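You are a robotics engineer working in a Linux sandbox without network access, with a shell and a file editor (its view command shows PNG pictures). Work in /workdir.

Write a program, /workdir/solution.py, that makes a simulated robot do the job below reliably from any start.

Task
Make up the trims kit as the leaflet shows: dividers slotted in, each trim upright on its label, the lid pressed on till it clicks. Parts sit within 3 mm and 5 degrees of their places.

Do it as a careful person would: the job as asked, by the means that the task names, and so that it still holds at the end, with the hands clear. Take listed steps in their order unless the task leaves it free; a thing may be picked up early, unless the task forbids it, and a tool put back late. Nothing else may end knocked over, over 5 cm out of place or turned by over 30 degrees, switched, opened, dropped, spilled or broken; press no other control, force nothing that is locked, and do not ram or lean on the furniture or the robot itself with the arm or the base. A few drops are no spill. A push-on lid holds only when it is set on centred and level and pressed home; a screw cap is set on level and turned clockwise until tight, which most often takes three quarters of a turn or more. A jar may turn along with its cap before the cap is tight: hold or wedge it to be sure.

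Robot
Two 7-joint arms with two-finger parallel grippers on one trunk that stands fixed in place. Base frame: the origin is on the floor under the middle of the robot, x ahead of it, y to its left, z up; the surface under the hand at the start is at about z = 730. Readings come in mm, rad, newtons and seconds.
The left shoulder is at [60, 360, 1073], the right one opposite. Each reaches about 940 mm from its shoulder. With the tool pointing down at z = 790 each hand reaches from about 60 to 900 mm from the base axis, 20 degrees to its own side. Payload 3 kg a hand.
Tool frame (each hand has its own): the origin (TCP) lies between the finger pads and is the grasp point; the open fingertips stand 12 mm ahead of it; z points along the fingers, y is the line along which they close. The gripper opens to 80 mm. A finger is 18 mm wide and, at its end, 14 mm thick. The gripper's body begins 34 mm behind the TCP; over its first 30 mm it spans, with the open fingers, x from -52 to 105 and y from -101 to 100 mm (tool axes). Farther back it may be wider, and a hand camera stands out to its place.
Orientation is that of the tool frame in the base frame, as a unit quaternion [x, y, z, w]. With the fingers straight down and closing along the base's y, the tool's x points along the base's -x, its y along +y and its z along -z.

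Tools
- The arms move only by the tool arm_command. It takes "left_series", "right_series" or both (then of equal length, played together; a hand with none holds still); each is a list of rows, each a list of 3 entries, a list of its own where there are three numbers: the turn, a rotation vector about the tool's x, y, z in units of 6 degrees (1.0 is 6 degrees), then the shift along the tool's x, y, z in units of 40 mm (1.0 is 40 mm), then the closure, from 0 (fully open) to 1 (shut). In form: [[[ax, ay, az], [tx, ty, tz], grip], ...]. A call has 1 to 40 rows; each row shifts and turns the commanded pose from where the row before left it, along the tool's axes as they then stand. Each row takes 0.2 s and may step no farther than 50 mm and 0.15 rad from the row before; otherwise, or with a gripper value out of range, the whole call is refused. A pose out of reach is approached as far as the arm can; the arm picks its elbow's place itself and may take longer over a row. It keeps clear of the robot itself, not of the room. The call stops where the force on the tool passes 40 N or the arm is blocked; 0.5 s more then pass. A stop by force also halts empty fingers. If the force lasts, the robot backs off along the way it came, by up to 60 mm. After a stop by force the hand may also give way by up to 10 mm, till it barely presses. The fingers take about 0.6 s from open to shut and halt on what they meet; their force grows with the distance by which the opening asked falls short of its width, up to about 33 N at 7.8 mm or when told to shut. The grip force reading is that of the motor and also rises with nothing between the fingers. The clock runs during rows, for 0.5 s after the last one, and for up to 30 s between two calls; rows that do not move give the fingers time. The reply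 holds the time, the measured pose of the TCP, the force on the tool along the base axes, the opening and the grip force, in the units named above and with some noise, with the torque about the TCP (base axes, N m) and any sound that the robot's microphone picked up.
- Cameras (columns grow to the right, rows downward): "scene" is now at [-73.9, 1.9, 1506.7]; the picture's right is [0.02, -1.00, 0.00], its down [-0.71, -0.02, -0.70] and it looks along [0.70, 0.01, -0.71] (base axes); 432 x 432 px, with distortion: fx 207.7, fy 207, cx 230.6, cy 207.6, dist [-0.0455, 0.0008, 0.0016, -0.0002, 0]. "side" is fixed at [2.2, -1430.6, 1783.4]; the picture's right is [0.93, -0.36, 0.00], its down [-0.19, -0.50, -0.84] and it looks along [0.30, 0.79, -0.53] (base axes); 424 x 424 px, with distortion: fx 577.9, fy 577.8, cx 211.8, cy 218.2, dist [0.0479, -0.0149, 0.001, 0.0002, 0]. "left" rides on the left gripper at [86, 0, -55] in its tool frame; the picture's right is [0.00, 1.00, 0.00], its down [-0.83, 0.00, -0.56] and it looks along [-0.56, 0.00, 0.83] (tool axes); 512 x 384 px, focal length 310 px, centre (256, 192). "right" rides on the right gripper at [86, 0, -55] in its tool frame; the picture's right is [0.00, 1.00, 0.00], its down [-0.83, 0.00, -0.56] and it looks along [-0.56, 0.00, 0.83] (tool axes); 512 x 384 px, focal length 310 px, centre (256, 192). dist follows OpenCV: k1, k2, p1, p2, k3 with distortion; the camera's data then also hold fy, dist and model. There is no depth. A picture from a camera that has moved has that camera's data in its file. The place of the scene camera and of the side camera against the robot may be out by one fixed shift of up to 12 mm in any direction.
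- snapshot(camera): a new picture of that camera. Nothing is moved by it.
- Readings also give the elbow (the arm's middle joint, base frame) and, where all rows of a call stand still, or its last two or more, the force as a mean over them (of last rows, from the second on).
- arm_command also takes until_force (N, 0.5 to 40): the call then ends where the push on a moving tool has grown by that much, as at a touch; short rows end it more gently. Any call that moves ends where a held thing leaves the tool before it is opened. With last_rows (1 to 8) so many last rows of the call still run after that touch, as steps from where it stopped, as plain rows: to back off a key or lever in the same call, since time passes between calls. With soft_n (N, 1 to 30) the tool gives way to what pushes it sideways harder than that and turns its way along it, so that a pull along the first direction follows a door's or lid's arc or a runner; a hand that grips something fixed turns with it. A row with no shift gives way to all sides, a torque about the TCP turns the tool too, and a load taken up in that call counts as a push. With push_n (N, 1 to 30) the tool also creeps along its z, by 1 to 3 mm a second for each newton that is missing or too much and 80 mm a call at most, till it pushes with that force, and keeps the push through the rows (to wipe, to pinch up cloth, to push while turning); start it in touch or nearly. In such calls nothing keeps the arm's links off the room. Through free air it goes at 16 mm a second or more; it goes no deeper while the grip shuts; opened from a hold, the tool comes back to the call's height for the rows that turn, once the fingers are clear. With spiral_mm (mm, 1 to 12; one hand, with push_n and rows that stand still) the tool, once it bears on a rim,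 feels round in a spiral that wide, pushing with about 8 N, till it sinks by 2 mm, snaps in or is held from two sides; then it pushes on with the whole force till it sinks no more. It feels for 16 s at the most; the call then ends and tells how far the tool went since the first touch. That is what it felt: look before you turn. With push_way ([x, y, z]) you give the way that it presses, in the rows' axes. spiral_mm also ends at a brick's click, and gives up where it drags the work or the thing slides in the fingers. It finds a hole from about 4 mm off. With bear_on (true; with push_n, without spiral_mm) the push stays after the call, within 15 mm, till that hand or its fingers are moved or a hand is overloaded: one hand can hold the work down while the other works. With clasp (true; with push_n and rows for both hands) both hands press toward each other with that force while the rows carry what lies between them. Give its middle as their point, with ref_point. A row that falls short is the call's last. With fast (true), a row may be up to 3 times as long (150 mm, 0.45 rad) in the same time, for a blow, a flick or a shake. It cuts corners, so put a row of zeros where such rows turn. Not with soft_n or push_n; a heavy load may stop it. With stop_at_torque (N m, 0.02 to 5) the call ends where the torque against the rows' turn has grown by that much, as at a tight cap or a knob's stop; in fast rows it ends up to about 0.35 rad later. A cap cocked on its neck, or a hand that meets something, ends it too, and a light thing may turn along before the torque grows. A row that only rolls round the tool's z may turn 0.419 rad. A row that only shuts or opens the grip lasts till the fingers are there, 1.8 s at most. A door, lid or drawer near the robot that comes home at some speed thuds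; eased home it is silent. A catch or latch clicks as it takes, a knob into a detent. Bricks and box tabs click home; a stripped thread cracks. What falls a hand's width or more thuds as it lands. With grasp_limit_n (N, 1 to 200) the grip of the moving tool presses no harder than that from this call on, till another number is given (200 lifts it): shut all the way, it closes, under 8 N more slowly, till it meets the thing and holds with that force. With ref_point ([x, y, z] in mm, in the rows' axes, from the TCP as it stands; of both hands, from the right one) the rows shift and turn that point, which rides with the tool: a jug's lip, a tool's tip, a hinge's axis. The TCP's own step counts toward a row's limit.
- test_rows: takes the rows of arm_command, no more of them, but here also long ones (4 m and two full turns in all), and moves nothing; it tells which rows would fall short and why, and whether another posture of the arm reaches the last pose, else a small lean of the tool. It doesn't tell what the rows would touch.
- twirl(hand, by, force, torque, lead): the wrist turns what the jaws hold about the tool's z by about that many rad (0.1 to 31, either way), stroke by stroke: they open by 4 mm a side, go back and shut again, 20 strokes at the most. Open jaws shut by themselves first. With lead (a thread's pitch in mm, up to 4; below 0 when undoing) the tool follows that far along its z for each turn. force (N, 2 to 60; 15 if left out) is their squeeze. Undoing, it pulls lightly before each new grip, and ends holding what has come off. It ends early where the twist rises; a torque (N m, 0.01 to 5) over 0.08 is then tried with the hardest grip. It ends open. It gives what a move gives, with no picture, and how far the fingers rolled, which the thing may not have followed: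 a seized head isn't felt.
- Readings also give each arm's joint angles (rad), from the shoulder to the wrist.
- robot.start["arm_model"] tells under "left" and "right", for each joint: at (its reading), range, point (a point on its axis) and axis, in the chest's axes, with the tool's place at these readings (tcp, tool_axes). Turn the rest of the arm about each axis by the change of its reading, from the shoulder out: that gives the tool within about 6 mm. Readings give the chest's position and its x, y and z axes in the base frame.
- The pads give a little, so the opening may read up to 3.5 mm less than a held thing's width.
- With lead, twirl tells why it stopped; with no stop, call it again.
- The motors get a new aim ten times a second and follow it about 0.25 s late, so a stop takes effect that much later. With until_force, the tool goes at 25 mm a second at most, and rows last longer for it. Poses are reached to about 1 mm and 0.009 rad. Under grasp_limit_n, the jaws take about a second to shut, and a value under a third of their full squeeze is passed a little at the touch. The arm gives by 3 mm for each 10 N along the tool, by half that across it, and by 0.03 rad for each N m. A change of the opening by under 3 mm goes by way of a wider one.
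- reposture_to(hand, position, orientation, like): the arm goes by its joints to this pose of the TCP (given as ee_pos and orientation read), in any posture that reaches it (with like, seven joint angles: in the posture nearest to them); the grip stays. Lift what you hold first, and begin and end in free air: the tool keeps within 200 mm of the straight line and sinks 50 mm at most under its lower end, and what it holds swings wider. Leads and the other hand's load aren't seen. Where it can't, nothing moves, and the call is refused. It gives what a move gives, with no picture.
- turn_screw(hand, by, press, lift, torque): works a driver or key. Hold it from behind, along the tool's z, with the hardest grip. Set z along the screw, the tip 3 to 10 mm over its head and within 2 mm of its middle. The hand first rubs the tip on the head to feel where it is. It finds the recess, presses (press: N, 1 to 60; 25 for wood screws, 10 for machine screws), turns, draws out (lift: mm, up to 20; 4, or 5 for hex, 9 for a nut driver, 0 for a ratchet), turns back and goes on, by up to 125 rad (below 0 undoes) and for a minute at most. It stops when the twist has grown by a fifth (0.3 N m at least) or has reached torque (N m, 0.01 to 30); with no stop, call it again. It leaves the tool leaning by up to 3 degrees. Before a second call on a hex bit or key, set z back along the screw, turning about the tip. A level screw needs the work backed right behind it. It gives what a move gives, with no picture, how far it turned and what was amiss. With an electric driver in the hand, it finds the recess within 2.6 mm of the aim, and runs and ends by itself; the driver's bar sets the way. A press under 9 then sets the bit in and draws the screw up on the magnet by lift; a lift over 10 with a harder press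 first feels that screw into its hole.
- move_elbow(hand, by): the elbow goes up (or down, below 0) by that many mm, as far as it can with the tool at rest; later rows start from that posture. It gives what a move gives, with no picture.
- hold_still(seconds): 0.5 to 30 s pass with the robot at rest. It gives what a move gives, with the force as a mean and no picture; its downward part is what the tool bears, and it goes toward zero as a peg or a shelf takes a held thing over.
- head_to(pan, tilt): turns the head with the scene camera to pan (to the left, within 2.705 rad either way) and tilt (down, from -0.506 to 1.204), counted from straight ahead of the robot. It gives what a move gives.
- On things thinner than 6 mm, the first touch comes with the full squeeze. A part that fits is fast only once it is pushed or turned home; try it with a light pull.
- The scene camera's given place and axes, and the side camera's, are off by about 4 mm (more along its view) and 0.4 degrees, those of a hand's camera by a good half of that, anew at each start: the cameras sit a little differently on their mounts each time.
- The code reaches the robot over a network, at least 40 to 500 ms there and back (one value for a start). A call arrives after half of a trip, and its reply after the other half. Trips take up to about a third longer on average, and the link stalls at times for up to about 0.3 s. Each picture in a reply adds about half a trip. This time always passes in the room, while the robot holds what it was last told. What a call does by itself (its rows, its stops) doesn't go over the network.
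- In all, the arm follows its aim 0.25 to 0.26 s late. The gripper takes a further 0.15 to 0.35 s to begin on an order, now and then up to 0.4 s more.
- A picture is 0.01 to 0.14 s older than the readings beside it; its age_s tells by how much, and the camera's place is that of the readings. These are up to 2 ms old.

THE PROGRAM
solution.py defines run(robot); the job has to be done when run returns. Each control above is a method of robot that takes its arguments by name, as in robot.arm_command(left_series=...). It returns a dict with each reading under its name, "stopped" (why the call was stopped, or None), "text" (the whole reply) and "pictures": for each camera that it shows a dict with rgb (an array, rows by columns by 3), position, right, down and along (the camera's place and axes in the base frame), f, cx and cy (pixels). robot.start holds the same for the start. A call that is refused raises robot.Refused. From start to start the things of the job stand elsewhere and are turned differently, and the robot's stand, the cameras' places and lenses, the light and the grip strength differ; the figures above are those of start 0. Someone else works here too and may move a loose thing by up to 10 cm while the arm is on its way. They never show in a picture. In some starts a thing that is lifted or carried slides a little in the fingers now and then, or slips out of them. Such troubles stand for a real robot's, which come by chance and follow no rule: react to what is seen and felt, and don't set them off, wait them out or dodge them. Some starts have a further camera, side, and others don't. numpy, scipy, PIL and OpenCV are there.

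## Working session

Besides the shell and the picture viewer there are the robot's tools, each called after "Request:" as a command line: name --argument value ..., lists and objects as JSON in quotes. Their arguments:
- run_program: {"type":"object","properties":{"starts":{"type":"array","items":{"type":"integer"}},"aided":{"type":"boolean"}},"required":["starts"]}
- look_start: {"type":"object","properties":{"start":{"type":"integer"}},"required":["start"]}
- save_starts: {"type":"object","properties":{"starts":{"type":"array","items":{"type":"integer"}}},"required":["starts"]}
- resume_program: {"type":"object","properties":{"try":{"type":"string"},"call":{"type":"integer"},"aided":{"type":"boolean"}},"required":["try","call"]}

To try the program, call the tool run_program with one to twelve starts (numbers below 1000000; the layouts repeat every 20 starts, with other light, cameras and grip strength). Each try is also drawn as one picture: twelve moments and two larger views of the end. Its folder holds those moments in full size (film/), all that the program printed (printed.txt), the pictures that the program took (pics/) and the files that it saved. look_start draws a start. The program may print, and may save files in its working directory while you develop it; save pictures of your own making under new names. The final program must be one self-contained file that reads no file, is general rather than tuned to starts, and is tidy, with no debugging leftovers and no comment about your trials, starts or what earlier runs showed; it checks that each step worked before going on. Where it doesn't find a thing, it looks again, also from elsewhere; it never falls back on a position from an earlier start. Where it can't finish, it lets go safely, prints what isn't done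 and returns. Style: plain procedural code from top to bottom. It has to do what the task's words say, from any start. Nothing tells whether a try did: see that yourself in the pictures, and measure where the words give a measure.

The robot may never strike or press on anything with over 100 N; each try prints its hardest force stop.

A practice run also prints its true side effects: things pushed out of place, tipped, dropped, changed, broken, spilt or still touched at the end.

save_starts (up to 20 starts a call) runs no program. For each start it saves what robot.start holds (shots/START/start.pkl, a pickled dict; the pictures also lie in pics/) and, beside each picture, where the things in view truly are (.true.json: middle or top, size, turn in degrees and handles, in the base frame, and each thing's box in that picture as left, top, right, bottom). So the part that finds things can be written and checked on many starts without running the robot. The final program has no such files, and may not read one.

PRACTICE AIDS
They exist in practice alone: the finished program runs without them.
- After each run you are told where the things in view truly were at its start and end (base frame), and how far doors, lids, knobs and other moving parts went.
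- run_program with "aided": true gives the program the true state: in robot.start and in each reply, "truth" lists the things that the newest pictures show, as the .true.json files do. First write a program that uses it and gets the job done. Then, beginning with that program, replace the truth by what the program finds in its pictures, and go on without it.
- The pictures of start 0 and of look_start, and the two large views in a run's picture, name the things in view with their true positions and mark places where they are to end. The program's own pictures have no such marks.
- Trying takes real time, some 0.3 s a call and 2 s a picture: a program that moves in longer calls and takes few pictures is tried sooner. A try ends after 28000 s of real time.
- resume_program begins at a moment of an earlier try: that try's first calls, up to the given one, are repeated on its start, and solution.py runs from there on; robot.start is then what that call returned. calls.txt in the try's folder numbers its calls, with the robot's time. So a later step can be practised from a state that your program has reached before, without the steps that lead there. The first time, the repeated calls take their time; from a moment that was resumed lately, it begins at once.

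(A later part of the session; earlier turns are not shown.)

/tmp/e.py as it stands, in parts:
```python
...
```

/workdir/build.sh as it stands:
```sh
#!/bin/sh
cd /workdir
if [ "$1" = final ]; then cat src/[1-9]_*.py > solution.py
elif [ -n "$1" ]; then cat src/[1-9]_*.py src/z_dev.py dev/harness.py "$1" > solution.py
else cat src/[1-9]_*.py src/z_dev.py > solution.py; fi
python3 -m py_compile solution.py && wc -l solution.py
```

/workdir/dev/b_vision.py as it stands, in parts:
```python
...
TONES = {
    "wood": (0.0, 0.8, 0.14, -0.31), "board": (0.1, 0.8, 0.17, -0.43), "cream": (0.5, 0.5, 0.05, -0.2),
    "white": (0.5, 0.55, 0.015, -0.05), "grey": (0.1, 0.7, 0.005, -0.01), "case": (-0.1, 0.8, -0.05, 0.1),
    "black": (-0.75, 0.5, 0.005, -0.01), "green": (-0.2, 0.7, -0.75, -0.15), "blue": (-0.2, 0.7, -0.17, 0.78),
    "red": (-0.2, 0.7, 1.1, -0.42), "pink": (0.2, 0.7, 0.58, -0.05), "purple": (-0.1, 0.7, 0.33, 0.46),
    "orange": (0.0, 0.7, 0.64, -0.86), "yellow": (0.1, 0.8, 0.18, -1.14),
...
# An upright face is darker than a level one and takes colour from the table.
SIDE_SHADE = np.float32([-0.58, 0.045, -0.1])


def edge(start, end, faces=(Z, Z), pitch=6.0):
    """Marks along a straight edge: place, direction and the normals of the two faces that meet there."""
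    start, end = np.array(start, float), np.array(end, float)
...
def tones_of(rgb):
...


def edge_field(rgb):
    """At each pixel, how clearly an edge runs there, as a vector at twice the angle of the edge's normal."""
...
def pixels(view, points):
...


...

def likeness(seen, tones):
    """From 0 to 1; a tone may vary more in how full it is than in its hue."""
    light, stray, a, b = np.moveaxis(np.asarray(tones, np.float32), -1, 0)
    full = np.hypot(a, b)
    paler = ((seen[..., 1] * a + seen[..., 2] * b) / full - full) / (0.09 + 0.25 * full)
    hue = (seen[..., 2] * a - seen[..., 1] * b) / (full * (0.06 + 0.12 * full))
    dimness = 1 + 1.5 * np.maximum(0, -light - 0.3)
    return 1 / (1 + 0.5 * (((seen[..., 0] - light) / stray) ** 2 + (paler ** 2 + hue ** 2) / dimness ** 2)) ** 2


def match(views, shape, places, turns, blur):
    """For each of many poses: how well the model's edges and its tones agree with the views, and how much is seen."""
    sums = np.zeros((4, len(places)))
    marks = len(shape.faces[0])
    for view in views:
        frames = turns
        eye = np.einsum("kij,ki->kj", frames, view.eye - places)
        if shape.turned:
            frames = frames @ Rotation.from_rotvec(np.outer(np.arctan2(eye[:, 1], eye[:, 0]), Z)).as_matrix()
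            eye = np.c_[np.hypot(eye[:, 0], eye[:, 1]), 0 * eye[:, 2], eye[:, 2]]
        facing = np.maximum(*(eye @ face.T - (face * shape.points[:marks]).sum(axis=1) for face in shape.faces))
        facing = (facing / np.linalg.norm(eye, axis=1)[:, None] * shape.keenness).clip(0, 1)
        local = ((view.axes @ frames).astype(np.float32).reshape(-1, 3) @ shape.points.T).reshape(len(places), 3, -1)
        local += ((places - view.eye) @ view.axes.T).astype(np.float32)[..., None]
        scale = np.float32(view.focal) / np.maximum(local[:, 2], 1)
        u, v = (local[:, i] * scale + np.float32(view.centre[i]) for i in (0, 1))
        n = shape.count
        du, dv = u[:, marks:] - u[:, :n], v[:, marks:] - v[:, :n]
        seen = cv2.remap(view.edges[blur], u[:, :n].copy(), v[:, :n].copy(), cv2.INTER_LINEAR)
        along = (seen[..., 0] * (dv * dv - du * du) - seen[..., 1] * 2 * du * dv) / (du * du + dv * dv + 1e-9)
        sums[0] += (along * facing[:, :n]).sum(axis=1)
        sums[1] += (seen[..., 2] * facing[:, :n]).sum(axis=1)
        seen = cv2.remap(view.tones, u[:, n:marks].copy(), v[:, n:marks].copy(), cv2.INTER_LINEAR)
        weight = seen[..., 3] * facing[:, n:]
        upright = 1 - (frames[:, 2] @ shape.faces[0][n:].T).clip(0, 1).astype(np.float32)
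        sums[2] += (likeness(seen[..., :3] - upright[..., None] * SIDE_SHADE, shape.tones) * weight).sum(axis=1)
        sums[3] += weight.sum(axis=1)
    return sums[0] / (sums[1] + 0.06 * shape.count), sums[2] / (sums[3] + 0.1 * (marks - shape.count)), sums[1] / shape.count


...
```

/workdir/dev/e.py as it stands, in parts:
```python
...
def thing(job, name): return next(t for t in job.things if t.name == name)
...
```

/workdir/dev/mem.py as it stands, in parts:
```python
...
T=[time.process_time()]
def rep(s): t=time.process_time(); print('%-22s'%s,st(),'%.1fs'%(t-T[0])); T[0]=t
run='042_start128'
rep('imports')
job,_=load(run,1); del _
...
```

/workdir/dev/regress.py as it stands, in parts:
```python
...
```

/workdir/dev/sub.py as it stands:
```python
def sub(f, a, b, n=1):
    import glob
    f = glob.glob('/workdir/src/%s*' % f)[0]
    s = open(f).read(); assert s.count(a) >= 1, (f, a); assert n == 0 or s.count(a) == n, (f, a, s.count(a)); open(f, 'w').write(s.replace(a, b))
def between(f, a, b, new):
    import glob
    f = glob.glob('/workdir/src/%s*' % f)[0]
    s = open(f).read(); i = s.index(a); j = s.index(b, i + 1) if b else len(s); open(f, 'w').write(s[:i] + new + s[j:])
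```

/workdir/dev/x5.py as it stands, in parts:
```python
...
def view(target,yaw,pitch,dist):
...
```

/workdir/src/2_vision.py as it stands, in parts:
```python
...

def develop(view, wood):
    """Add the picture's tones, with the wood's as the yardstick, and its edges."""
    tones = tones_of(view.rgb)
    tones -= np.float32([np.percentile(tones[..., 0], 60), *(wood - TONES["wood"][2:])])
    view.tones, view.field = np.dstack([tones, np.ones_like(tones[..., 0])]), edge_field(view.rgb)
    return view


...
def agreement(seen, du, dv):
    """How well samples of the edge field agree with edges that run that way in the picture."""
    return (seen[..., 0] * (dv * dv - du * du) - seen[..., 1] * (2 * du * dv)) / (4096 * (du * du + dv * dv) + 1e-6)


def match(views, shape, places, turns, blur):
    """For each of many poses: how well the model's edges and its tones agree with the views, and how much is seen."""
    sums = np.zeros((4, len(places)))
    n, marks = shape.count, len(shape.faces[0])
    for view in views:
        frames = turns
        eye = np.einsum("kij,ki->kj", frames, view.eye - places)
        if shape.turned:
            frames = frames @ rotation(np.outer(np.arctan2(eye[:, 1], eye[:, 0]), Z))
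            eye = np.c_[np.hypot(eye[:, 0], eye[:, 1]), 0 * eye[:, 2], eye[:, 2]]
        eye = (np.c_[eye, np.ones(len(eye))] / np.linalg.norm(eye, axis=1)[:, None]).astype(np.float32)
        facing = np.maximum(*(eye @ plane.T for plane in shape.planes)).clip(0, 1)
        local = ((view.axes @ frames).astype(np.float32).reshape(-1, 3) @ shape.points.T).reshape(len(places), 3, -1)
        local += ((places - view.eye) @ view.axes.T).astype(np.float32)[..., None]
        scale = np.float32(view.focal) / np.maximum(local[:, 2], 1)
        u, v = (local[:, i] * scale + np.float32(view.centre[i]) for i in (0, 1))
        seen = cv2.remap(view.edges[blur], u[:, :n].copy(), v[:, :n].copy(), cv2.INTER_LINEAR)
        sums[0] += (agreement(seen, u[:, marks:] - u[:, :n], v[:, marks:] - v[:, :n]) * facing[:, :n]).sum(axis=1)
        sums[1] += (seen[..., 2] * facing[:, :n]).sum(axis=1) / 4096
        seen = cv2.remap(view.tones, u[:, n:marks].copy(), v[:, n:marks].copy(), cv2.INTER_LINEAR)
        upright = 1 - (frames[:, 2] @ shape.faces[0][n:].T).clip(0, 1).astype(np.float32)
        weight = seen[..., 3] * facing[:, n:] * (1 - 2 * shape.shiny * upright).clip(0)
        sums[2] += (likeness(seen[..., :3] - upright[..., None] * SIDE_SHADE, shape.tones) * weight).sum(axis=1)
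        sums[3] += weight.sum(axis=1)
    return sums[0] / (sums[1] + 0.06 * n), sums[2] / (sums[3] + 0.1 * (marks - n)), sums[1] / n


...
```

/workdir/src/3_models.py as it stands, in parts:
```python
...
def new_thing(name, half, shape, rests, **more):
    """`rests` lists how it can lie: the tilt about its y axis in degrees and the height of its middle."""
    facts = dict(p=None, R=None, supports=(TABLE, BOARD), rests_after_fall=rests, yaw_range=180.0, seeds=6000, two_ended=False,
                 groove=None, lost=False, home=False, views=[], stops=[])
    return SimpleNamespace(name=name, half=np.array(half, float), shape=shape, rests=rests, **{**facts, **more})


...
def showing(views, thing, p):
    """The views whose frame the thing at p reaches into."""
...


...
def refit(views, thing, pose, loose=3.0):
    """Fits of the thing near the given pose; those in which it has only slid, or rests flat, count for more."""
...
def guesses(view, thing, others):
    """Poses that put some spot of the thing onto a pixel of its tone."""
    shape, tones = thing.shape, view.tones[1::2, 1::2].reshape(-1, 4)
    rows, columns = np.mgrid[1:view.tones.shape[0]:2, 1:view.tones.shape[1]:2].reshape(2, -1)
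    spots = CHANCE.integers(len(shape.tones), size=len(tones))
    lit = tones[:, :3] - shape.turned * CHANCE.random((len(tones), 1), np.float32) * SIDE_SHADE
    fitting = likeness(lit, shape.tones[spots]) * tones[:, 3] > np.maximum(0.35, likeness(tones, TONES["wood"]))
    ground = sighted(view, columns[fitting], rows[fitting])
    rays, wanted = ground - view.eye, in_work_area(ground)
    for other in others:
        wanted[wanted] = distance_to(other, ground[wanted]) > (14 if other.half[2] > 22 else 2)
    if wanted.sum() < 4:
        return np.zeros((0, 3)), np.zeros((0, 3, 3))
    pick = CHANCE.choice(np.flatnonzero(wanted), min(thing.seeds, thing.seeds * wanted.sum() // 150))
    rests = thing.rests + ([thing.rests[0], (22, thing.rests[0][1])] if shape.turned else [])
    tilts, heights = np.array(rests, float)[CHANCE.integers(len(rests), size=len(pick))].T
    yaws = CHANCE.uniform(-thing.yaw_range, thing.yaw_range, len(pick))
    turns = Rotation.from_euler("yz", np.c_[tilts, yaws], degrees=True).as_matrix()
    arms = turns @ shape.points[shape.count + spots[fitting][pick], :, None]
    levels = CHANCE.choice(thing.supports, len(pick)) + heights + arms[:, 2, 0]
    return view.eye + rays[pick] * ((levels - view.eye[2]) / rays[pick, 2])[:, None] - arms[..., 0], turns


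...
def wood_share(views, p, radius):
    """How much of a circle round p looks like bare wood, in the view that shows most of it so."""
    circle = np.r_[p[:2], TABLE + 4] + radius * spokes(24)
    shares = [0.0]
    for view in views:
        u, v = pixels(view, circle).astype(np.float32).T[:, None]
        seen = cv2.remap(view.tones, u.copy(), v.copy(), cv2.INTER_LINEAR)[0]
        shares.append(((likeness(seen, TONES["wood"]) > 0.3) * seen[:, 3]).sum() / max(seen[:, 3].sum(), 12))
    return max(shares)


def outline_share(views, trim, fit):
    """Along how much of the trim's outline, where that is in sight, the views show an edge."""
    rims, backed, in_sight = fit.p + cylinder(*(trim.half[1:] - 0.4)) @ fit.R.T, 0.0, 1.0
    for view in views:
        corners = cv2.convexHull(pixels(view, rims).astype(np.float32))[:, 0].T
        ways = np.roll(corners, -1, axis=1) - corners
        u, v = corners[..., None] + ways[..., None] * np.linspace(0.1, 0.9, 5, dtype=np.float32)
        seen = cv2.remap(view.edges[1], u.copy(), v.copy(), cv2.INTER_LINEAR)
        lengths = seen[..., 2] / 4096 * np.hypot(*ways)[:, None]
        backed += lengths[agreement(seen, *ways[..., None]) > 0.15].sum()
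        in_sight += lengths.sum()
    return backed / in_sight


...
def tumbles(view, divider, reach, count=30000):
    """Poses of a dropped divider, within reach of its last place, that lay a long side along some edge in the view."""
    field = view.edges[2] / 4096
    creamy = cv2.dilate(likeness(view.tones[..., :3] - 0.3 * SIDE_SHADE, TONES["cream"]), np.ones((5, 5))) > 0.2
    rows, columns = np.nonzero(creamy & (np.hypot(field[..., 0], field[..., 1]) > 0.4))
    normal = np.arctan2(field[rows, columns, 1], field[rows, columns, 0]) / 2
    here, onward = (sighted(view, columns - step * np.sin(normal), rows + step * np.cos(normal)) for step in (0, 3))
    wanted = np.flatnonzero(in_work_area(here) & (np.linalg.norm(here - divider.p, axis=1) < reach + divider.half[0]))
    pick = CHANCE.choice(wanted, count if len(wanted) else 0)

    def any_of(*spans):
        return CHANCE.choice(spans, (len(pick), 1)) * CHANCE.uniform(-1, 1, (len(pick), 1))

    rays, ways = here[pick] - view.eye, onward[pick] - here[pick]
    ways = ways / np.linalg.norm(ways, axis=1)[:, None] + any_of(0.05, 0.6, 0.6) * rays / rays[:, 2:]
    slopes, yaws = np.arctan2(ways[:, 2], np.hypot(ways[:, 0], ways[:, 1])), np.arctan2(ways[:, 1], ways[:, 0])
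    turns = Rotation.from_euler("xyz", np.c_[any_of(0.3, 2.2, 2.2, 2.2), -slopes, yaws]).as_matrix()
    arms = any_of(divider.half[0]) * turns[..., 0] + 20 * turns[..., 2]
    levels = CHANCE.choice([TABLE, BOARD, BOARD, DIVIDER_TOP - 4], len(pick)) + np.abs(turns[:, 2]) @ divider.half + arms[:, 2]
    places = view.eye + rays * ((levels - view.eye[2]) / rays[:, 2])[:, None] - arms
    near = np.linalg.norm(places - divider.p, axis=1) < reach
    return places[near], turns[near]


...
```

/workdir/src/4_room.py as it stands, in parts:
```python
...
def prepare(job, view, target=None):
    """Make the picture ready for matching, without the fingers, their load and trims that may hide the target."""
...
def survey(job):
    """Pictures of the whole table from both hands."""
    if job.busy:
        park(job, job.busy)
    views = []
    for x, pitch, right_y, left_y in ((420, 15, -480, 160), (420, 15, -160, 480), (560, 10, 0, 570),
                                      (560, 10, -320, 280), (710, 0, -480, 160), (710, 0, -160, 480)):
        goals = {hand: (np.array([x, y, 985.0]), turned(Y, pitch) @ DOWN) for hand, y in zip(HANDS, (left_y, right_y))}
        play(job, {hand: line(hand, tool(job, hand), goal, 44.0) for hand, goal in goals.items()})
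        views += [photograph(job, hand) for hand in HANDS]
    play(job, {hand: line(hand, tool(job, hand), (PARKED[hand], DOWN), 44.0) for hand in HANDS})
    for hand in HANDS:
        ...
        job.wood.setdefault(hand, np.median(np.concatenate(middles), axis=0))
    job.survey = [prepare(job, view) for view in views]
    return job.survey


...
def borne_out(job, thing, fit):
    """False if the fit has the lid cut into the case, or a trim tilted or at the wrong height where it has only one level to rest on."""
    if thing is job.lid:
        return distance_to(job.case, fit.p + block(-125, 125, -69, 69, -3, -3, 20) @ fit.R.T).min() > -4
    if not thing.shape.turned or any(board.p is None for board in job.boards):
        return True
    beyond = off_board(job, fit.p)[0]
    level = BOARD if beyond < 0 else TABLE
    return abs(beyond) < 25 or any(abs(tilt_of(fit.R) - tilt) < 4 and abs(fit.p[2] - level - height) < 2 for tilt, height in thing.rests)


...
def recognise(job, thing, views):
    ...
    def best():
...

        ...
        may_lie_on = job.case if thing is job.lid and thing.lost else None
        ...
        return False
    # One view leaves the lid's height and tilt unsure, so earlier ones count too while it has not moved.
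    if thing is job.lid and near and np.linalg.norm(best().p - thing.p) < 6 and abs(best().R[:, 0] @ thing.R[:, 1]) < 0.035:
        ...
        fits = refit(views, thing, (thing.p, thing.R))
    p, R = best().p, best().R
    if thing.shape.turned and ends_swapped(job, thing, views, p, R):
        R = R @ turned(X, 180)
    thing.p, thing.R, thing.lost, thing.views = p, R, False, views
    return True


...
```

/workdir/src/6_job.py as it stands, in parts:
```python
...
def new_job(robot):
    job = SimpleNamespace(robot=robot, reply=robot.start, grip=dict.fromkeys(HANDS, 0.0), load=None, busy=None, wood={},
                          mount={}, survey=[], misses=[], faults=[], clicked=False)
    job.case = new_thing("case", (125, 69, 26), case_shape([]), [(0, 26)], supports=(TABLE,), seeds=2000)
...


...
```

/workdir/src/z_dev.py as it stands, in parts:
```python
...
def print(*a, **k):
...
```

```bash
cd /workdir && python3 - <<'E'
import sys; sys.path.insert(0,'dev')
from sub import *
between('2','def develop(view, wood):','def likeness(','''def packed(*layers):
    return (UNIT * np.dstack(layers)).astype(np.int16)


def sample(layers, u, v):
    return cv2.remap(layers, u.copy(), v.copy(), cv2.INTER_LINEAR) / UNIT


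def develop(view, wood):
    """A copy of the view with the picture's tones, with the wood's as the yardstick, and its edges."""
    tones = tones_of(view.rgb)
    tones -= np.float32([np.percentile(tones[..., 0], 60), *(wood - TONES["wood"][2:])])
    maps = dict(tones=packed(tones, np.ones_like(tones[..., 0])), field=packed(edge_field(view.rgb)))
    return SimpleNamespace(**{**vars(view), **maps})


def hide(view, blockers):
    """A copy of the view, ready for matching, in which convex things, given by their corners, count as unseen."""
    clear = view.tones[..., 3] / UNIT
    for corners in blockers:
        cv2.fillConvexPoly(clear, cv2.convexHull(pixels(view, corners).clip(-9999, 9999).astype(np.int32)), 0)
    field = view.field / UNIT * clear[..., None]
    edges = [packed(cv2.GaussianBlur(field, (0, 0), blur) * (1 + blur ** 2) ** 0.5, clear) for blur in (0.4, 1.3, 2.8, 5.5)]
    return SimpleNamespace(**{**vars(view), "tones": np.dstack([view.tones[..., :3], packed(clear)]), "edges": edges})


''')
sub('2','''SIDE_SHADE = np.float32([-0.58, 0.045, -0.1])
''','''SIDE_SHADE = np.float32([-0.58, 0.045, -0.1])
# To save memory, a picture's maps are kept as whole numbers, so many to 1.0, and poses are matched in batches.
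UNIT = np.float32(4096)
BATCH = 1000
''')
sub('2',"/ (4096 * (du * du + dv * dv) + 1e-6)","/ (du * du + dv * dv + 1e-9)")
sub('2','''    sums = np.zeros((4, len(places)))
''','''    if len(places) > BATCH:
        return np.hstack([match(views, shape, places[i:i + BATCH], turns[i:i + BATCH], blur) for i in range(0, len(places), BATCH)])
    sums = np.zeros((4, len(places)))
''')
sub('2',"cv2.remap(view.edges[blur], u[:, :n].copy(), v[:, :n].copy(), cv2.INTER_LINEAR)","sample(view.edges[blur], u[:, :n], v[:, :n])")
sub('2',".sum(axis=1) / 4096",".sum(axis=1)")
sub('2',"cv2.remap(view.tones, u[:, n:marks].copy(), v[:, n:marks].copy(), cv2.INTER_LINEAR)","sample(view.tones, u[:, n:marks], v[:, n:marks])")
sub('3',"view.tones[1::2, 1::2].reshape(-1, 4)","view.tones[1::2, 1::2].reshape(-1, 4) / UNIT")
sub('3',"cv2.remap(view.tones, u.copy(), v.copy(), cv2.INTER_LINEAR)[0]","sample(view.tones, u, v)[0]")
sub('3',"cv2.remap(view.edges[1], u.copy(), v.copy(), cv2.INTER_LINEAR)","sample(view.edges[1], u, v)")
sub('3',"seen[..., 2] / 4096 * ","seen[..., 2] * ")
sub('3',"view.edges[2] / 4096","view.edges[2] / UNIT")
sub('3',"likeness(view.tones[..., :3] - 0.3","likeness(view.tones[..., :3] / UNIT - 0.3")
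sub('3',"home=False, views=[], stops","home=False, stops")
between('4',"    # One view leaves the lid's","    p, R = best().p",'''    if thing is job.lid:
        # One view leaves the lid's height and tilt unsure, so earlier ones count too while it has not moved.
        unmoved = near and np.linalg.norm(best().p - thing.p) < 6 and abs(best().R[:, 0] @ thing.R[:, 1]) < 0.035
        job.lid_views = showing(job.lid_views + views if unmoved else views, thing, best().p)
        if unmoved:
            fits = refit(job.lid_views, thing, (thing.p, thing.R))
''')
sub('4',"thing.p, thing.R, thing.lost, thing.views = p, R, False, views","thing.p, thing.R, thing.lost = p, R, False")
sub('4',"""    job.survey = [prepare(job, view) for view in views]
""","""    job.survey.clear()
    job.survey.extend(prepare(job, view) for view in views)
""")
sub('6',"mount={}, survey=[], misses","mount={}, survey=[], lid_views=[], misses")
E
grep -n "prepare(job, view" src/[1-6]*.py; python3 dev/mem.py
```

```text
src/4_room.py:129:def prepare(job, view, target=None):
src/4_room.py:160:    job.survey.extend(prepare(job, view) for view in views)
src/5_handling.py:101:    views = [prepare(job, view, load.thing)]
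src/5_handling.py:158:        if wood_share([prepare(job, view)], plan.spot, 28 if thing.shape.turned else 65) > 0.7:
src/5_handling.py:181:        if not recognise(job, job.case, [prepare(job, view)]):
imports                peak anon 50 now 49 (file 48) 0.0s
job                    peak anon 63 now 51 (file 53) 0.2s
recognise leaflet      peak anon 157 now 156 (file 55) 4.9s
look_at                peak anon 163 now 160 (file 55) 0.1s
look_at                peak anon 170 now 167 (file 55) 0.1s
look_at                peak anon 177 now 175 (file 55) 0.1s
look_at                peak anon 185 now 182 (file 55) 0.1s
look_at                peak anon 192 now 190 (file 55) 0.1s
look_at                peak anon 200 now 197 (file 55) 0.1s
calibrate              peak anon 198 now 197 (file 56) 2.2s
recognise leaflet      peak anon 197 now 152 (file 56) 0.1s
recognise lid          peak anon 168 now 151 (file 56) 6.8s
recognise board        peak anon 152 now 151 (file 56) 2.2s
recognise board        peak anon 152 now 151 (file 56) 2.1s
recognise red spool    peak anon 228 now 151 (file 56) 1.5s
recognise size label roll peak anon 228 now 151 (file 56) 0.7s
recognise orange button pot peak anon 232 now 151 (file 56) 2.2s
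recognise blue spool   peak anon 228 now 151 (file 56) 1.5s
recognise needle tube  peak anon 229 now 151 (file 56) 2.2s
recognise pink spool   peak anon 229 now 151 (file 56) 1.8s
recognise purple button pot peak anon 232 now 151 (file 56) 2.2s
recognise white spool  peak anon 230 now 205 (file 56) 1.9s
recognise press stud tin peak anon 233 now 205 (file 56) 2.9s
recognise elastic roll peak anon 234 now 151 (file 56) 1.9s
stock                  peak anon 152 now 151 (file 56) 0.0s
[('case', array([ 637.6, -134.2,  756. ])), ('leaflet', array([ 945.2, -138.7,  844. ])), ('lid', array([ 750.9, -454.6,  752. ])), ('long divider', array([ 558.1, -454.9,  758. ])), ('short divider', array([ 591. , -394.8,  758. ])), ('short divider', array([ 621.1, -514.8,  758. ])), ('short divider', array([ 651. , -394.8,  758. ])), ('board', array([667. , 171.8, 734. ])), ('board', array([ 683.1, -454.8,  734. ])), ('red spool', array([548.3, 127.6, 757. ])), ('size label roll', array([ 785.1, -195.8,  745. ])), ('orange button pot', array([771.3, 178.7, 756. ])), ('blue spool', array([749.1, 116.8, 757. ])), ('needle tube', array([737.2, 354.9, 749.5])), ('pink spool', array([562.2, 205.6, 757. ])), ('purple button pot', array([637.1, 273.8, 756. ])), ('white spool', array([450.4, -36.2, 749. ])), ('press stud tin', array([ 478.6, -127.1,  744. ])), ('elastic roll', array([427.7, 326.8, 745. ]))]
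plan trim              peak anon 218 now 162 (file 56) 2.3s
plan lid               peak anon 185 now 167 (file 56) 0.4s
recognise blue spool   peak anon 278 now 191 (file 56) 3.2s
survey 2               peak anon 192 now 191 (file 56) 0.0s
recognise red spool    peak anon 272 now 199 (file 56) 2.3s
survey 3               peak anon 200 now 199 (file 56) 0.0s
[ 628.9 -371.7  746.4]
dropped                peak anon 248 now 224 (file 57) 5.8s
plan dropped           peak anon 224 now 224 (file 57) 0.7s
dropped survey         peak anon 359 now 237 (file 57) 54.1s
```

```bash
cd /workdir && sed -i "s/^run='042_start128'/run='042_start128'\nif len(sys.argv)>1: e.BATCH=int(sys.argv[1])/; s/'%.1fs'%(t-T\[0\]))/'%.1fs'%(t-T[0]),'user %.1f sys %.1f'%os.times()[:2])/" dev/mem.py && for b in 300 1000 3000; do echo $b; python3 dev/mem.py $b | grep -E "^(stock|plan trim|survey 3|dropped)"; done
```

```text
300
stock                  peak anon 193 now 192 (file 56) 0.0s user 39.5 sys 0.6
plan trim              peak anon 229 now 207 (file 56) 1.6s user 41.1 sys 0.6
survey 3               peak anon 199 now 198 (file 56) 0.0s user 47.2 sys 0.7
dropped                peak anon 239 now 214 (file 57) 4.5s user 51.7 sys 0.7
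dropped survey         peak anon 359 now 334 (file 57) 31.0s user 83.4 sys 0.8
1000
stock                  peak anon 152 now 151 (file 56) 0.0s user 37.5 sys 0.7
plan trim              peak anon 218 now 162 (file 56) 1.7s user 38.9 sys 1.0
survey 3               peak anon 196 now 195 (file 56) 0.0s user 44.4 sys 1.1
dropped                peak anon 247 now 222 (file 56) 5.8s user 50.2 sys 1.1
dropped survey         peak anon 357 now 235 (file 57) 43.8s user 94.7 sys 1.2
3000
stock                  peak anon 234 now 234 (file 56) 0.0s user 40.5 sys 0.7
plan trim              peak anon 235 now 163 (file 56) 1.8s user 42.1 sys 1.0
survey 3               peak anon 193 now 192 (file 56) 0.0s user 47.9 sys 1.1
dropped                peak anon 286 now 227 (file 57) 6.1s user 53.9 sys 1.2
dropped survey         peak anon 372 now 223 (file 57) 52.8s user 107.3 sys 1.4
```

```bash
cd /workdir && python3 - <<'E'
import cv2,numpy as np,time
cv2.setNumThreads(1); print(cv2.__version__)
r=np.random.default_rng(0)
u=(200+40*r.random((160,100))).astype(np.float32); v=(200+40*r.random((160,100))).astype(np.float32)
for dt in (np.float32,np.int16,np.uint16,np.uint8):
  for c in (3,4):
    a=(r.random((384,512,c))*100).astype(dt); t=time.process_time()
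    for i in range(2000): s=cv2.remap(a,u,v,cv2.INTER_LINEAR)
    t1=time.process_time()
    for i in range(2000): s/np.float32(4096)
    print(dt.__name__,c,round(t1-t,3),round(time.process_time()-t1,3))
E
python3 -m cProfile -s tottime dev/mem.py 300 | grep -A16 "Ordered by"; mv src src_new; cp -r backup/src_042 src; python3 dev/mem.py | grep -E "^(stock|plan trim|survey 3|dropped)"; rm -r src; mv src_new src
```

```text
4.12.0
float32 3 0.304 0.024
float32 4 0.368 0.028
int16 3 0.471 0.038
int16 4 0.623 0.053
uint16 3 0.471 0.037
uint16 4 0.606 0.047
uint8 3 0.23 0.039
uint8 4 0.199 0.051
   Ordered by: internal time

   ncalls  tottime  percall  cumtime  percall filename:lineno(function)
9418/4877   23.595    0.003   75.907    0.016 <string>:297(match)
    82838   22.746    0.000   22.746    0.000 {remap}
    43127    6.444    0.000    8.350    0.000 <string>:282(likeness)
   266035    5.252    0.000    5.252    0.000 {method 'reduce' of 'numpy.ufunc' objects}
    40134    4.425    0.000    4.425    0.000 <string>:292(agreement)
   119976    3.100    0.000    3.100    0.000 <string>:314(<genexpr>)
     1040    2.956    0.003    2.956    0.003 {GaussianBlur}
     1450    2.495    0.002    2.537    0.002 _shape_base_impl.py:676(dstack)
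    82838    2.350    0.000   26.058    0.000 <string>:260(sample)
    54460    1.901    0.000    2.510    0.000 _index_tricks_impl.py:344(__getitem__)
      204    1.780    0.009    3.007    0.015 <string>:594(guesses)
   135956    1.660    0.000    1.660    0.000 _methods.py:98(_clip)
       15    1.251    0.083    1.496    0.100 <string>:686(tumbles)
   119976    1.244    0.000    1.244    0.000 <string>:310(<genexpr>)
stock                  peak anon 227 now 226 (file 56) 0.0s user 40.8 sys 1.2
plan trim              peak anon 275 now 258 (file 56) 1.5s user 42.2 sys 1.3
survey 3               peak anon 501 now 500 (file 56) 0.0s user 47.4 sys 1.7
dropped                peak anon 606 now 505 (file 57) 5.1s user 52.4 sys 1.8
dropped survey         peak anon 796 now 540 (file 57) 48.5s user 99.6 sys 3.8
```

```bash
cd /workdir && sed -i 's/^BATCH = 1000/BATCH = 300/' src/2_vision.py && timeout 500 python3 dev/regress.py spool,tube,tin,pot,roll,lid,divider 042 && ./build.sh && (nohup sh -c 'for i in $(seq 1 200); do free -m | awk "/Mem/{print \$3}"; sleep 10; done' > /tmp/mem.log 2>&1 &)
```

```text
125 median 0.4794173868836578 p95 1.045865636313715
042_start127 61 lid [ 0.9 -0.9  1.8]
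042_start130 59 lid [ 0.8 -3.8  3.6]
042_start131 55 lid [ 0.6 -2.1  2.5]
1954 solution.py
```

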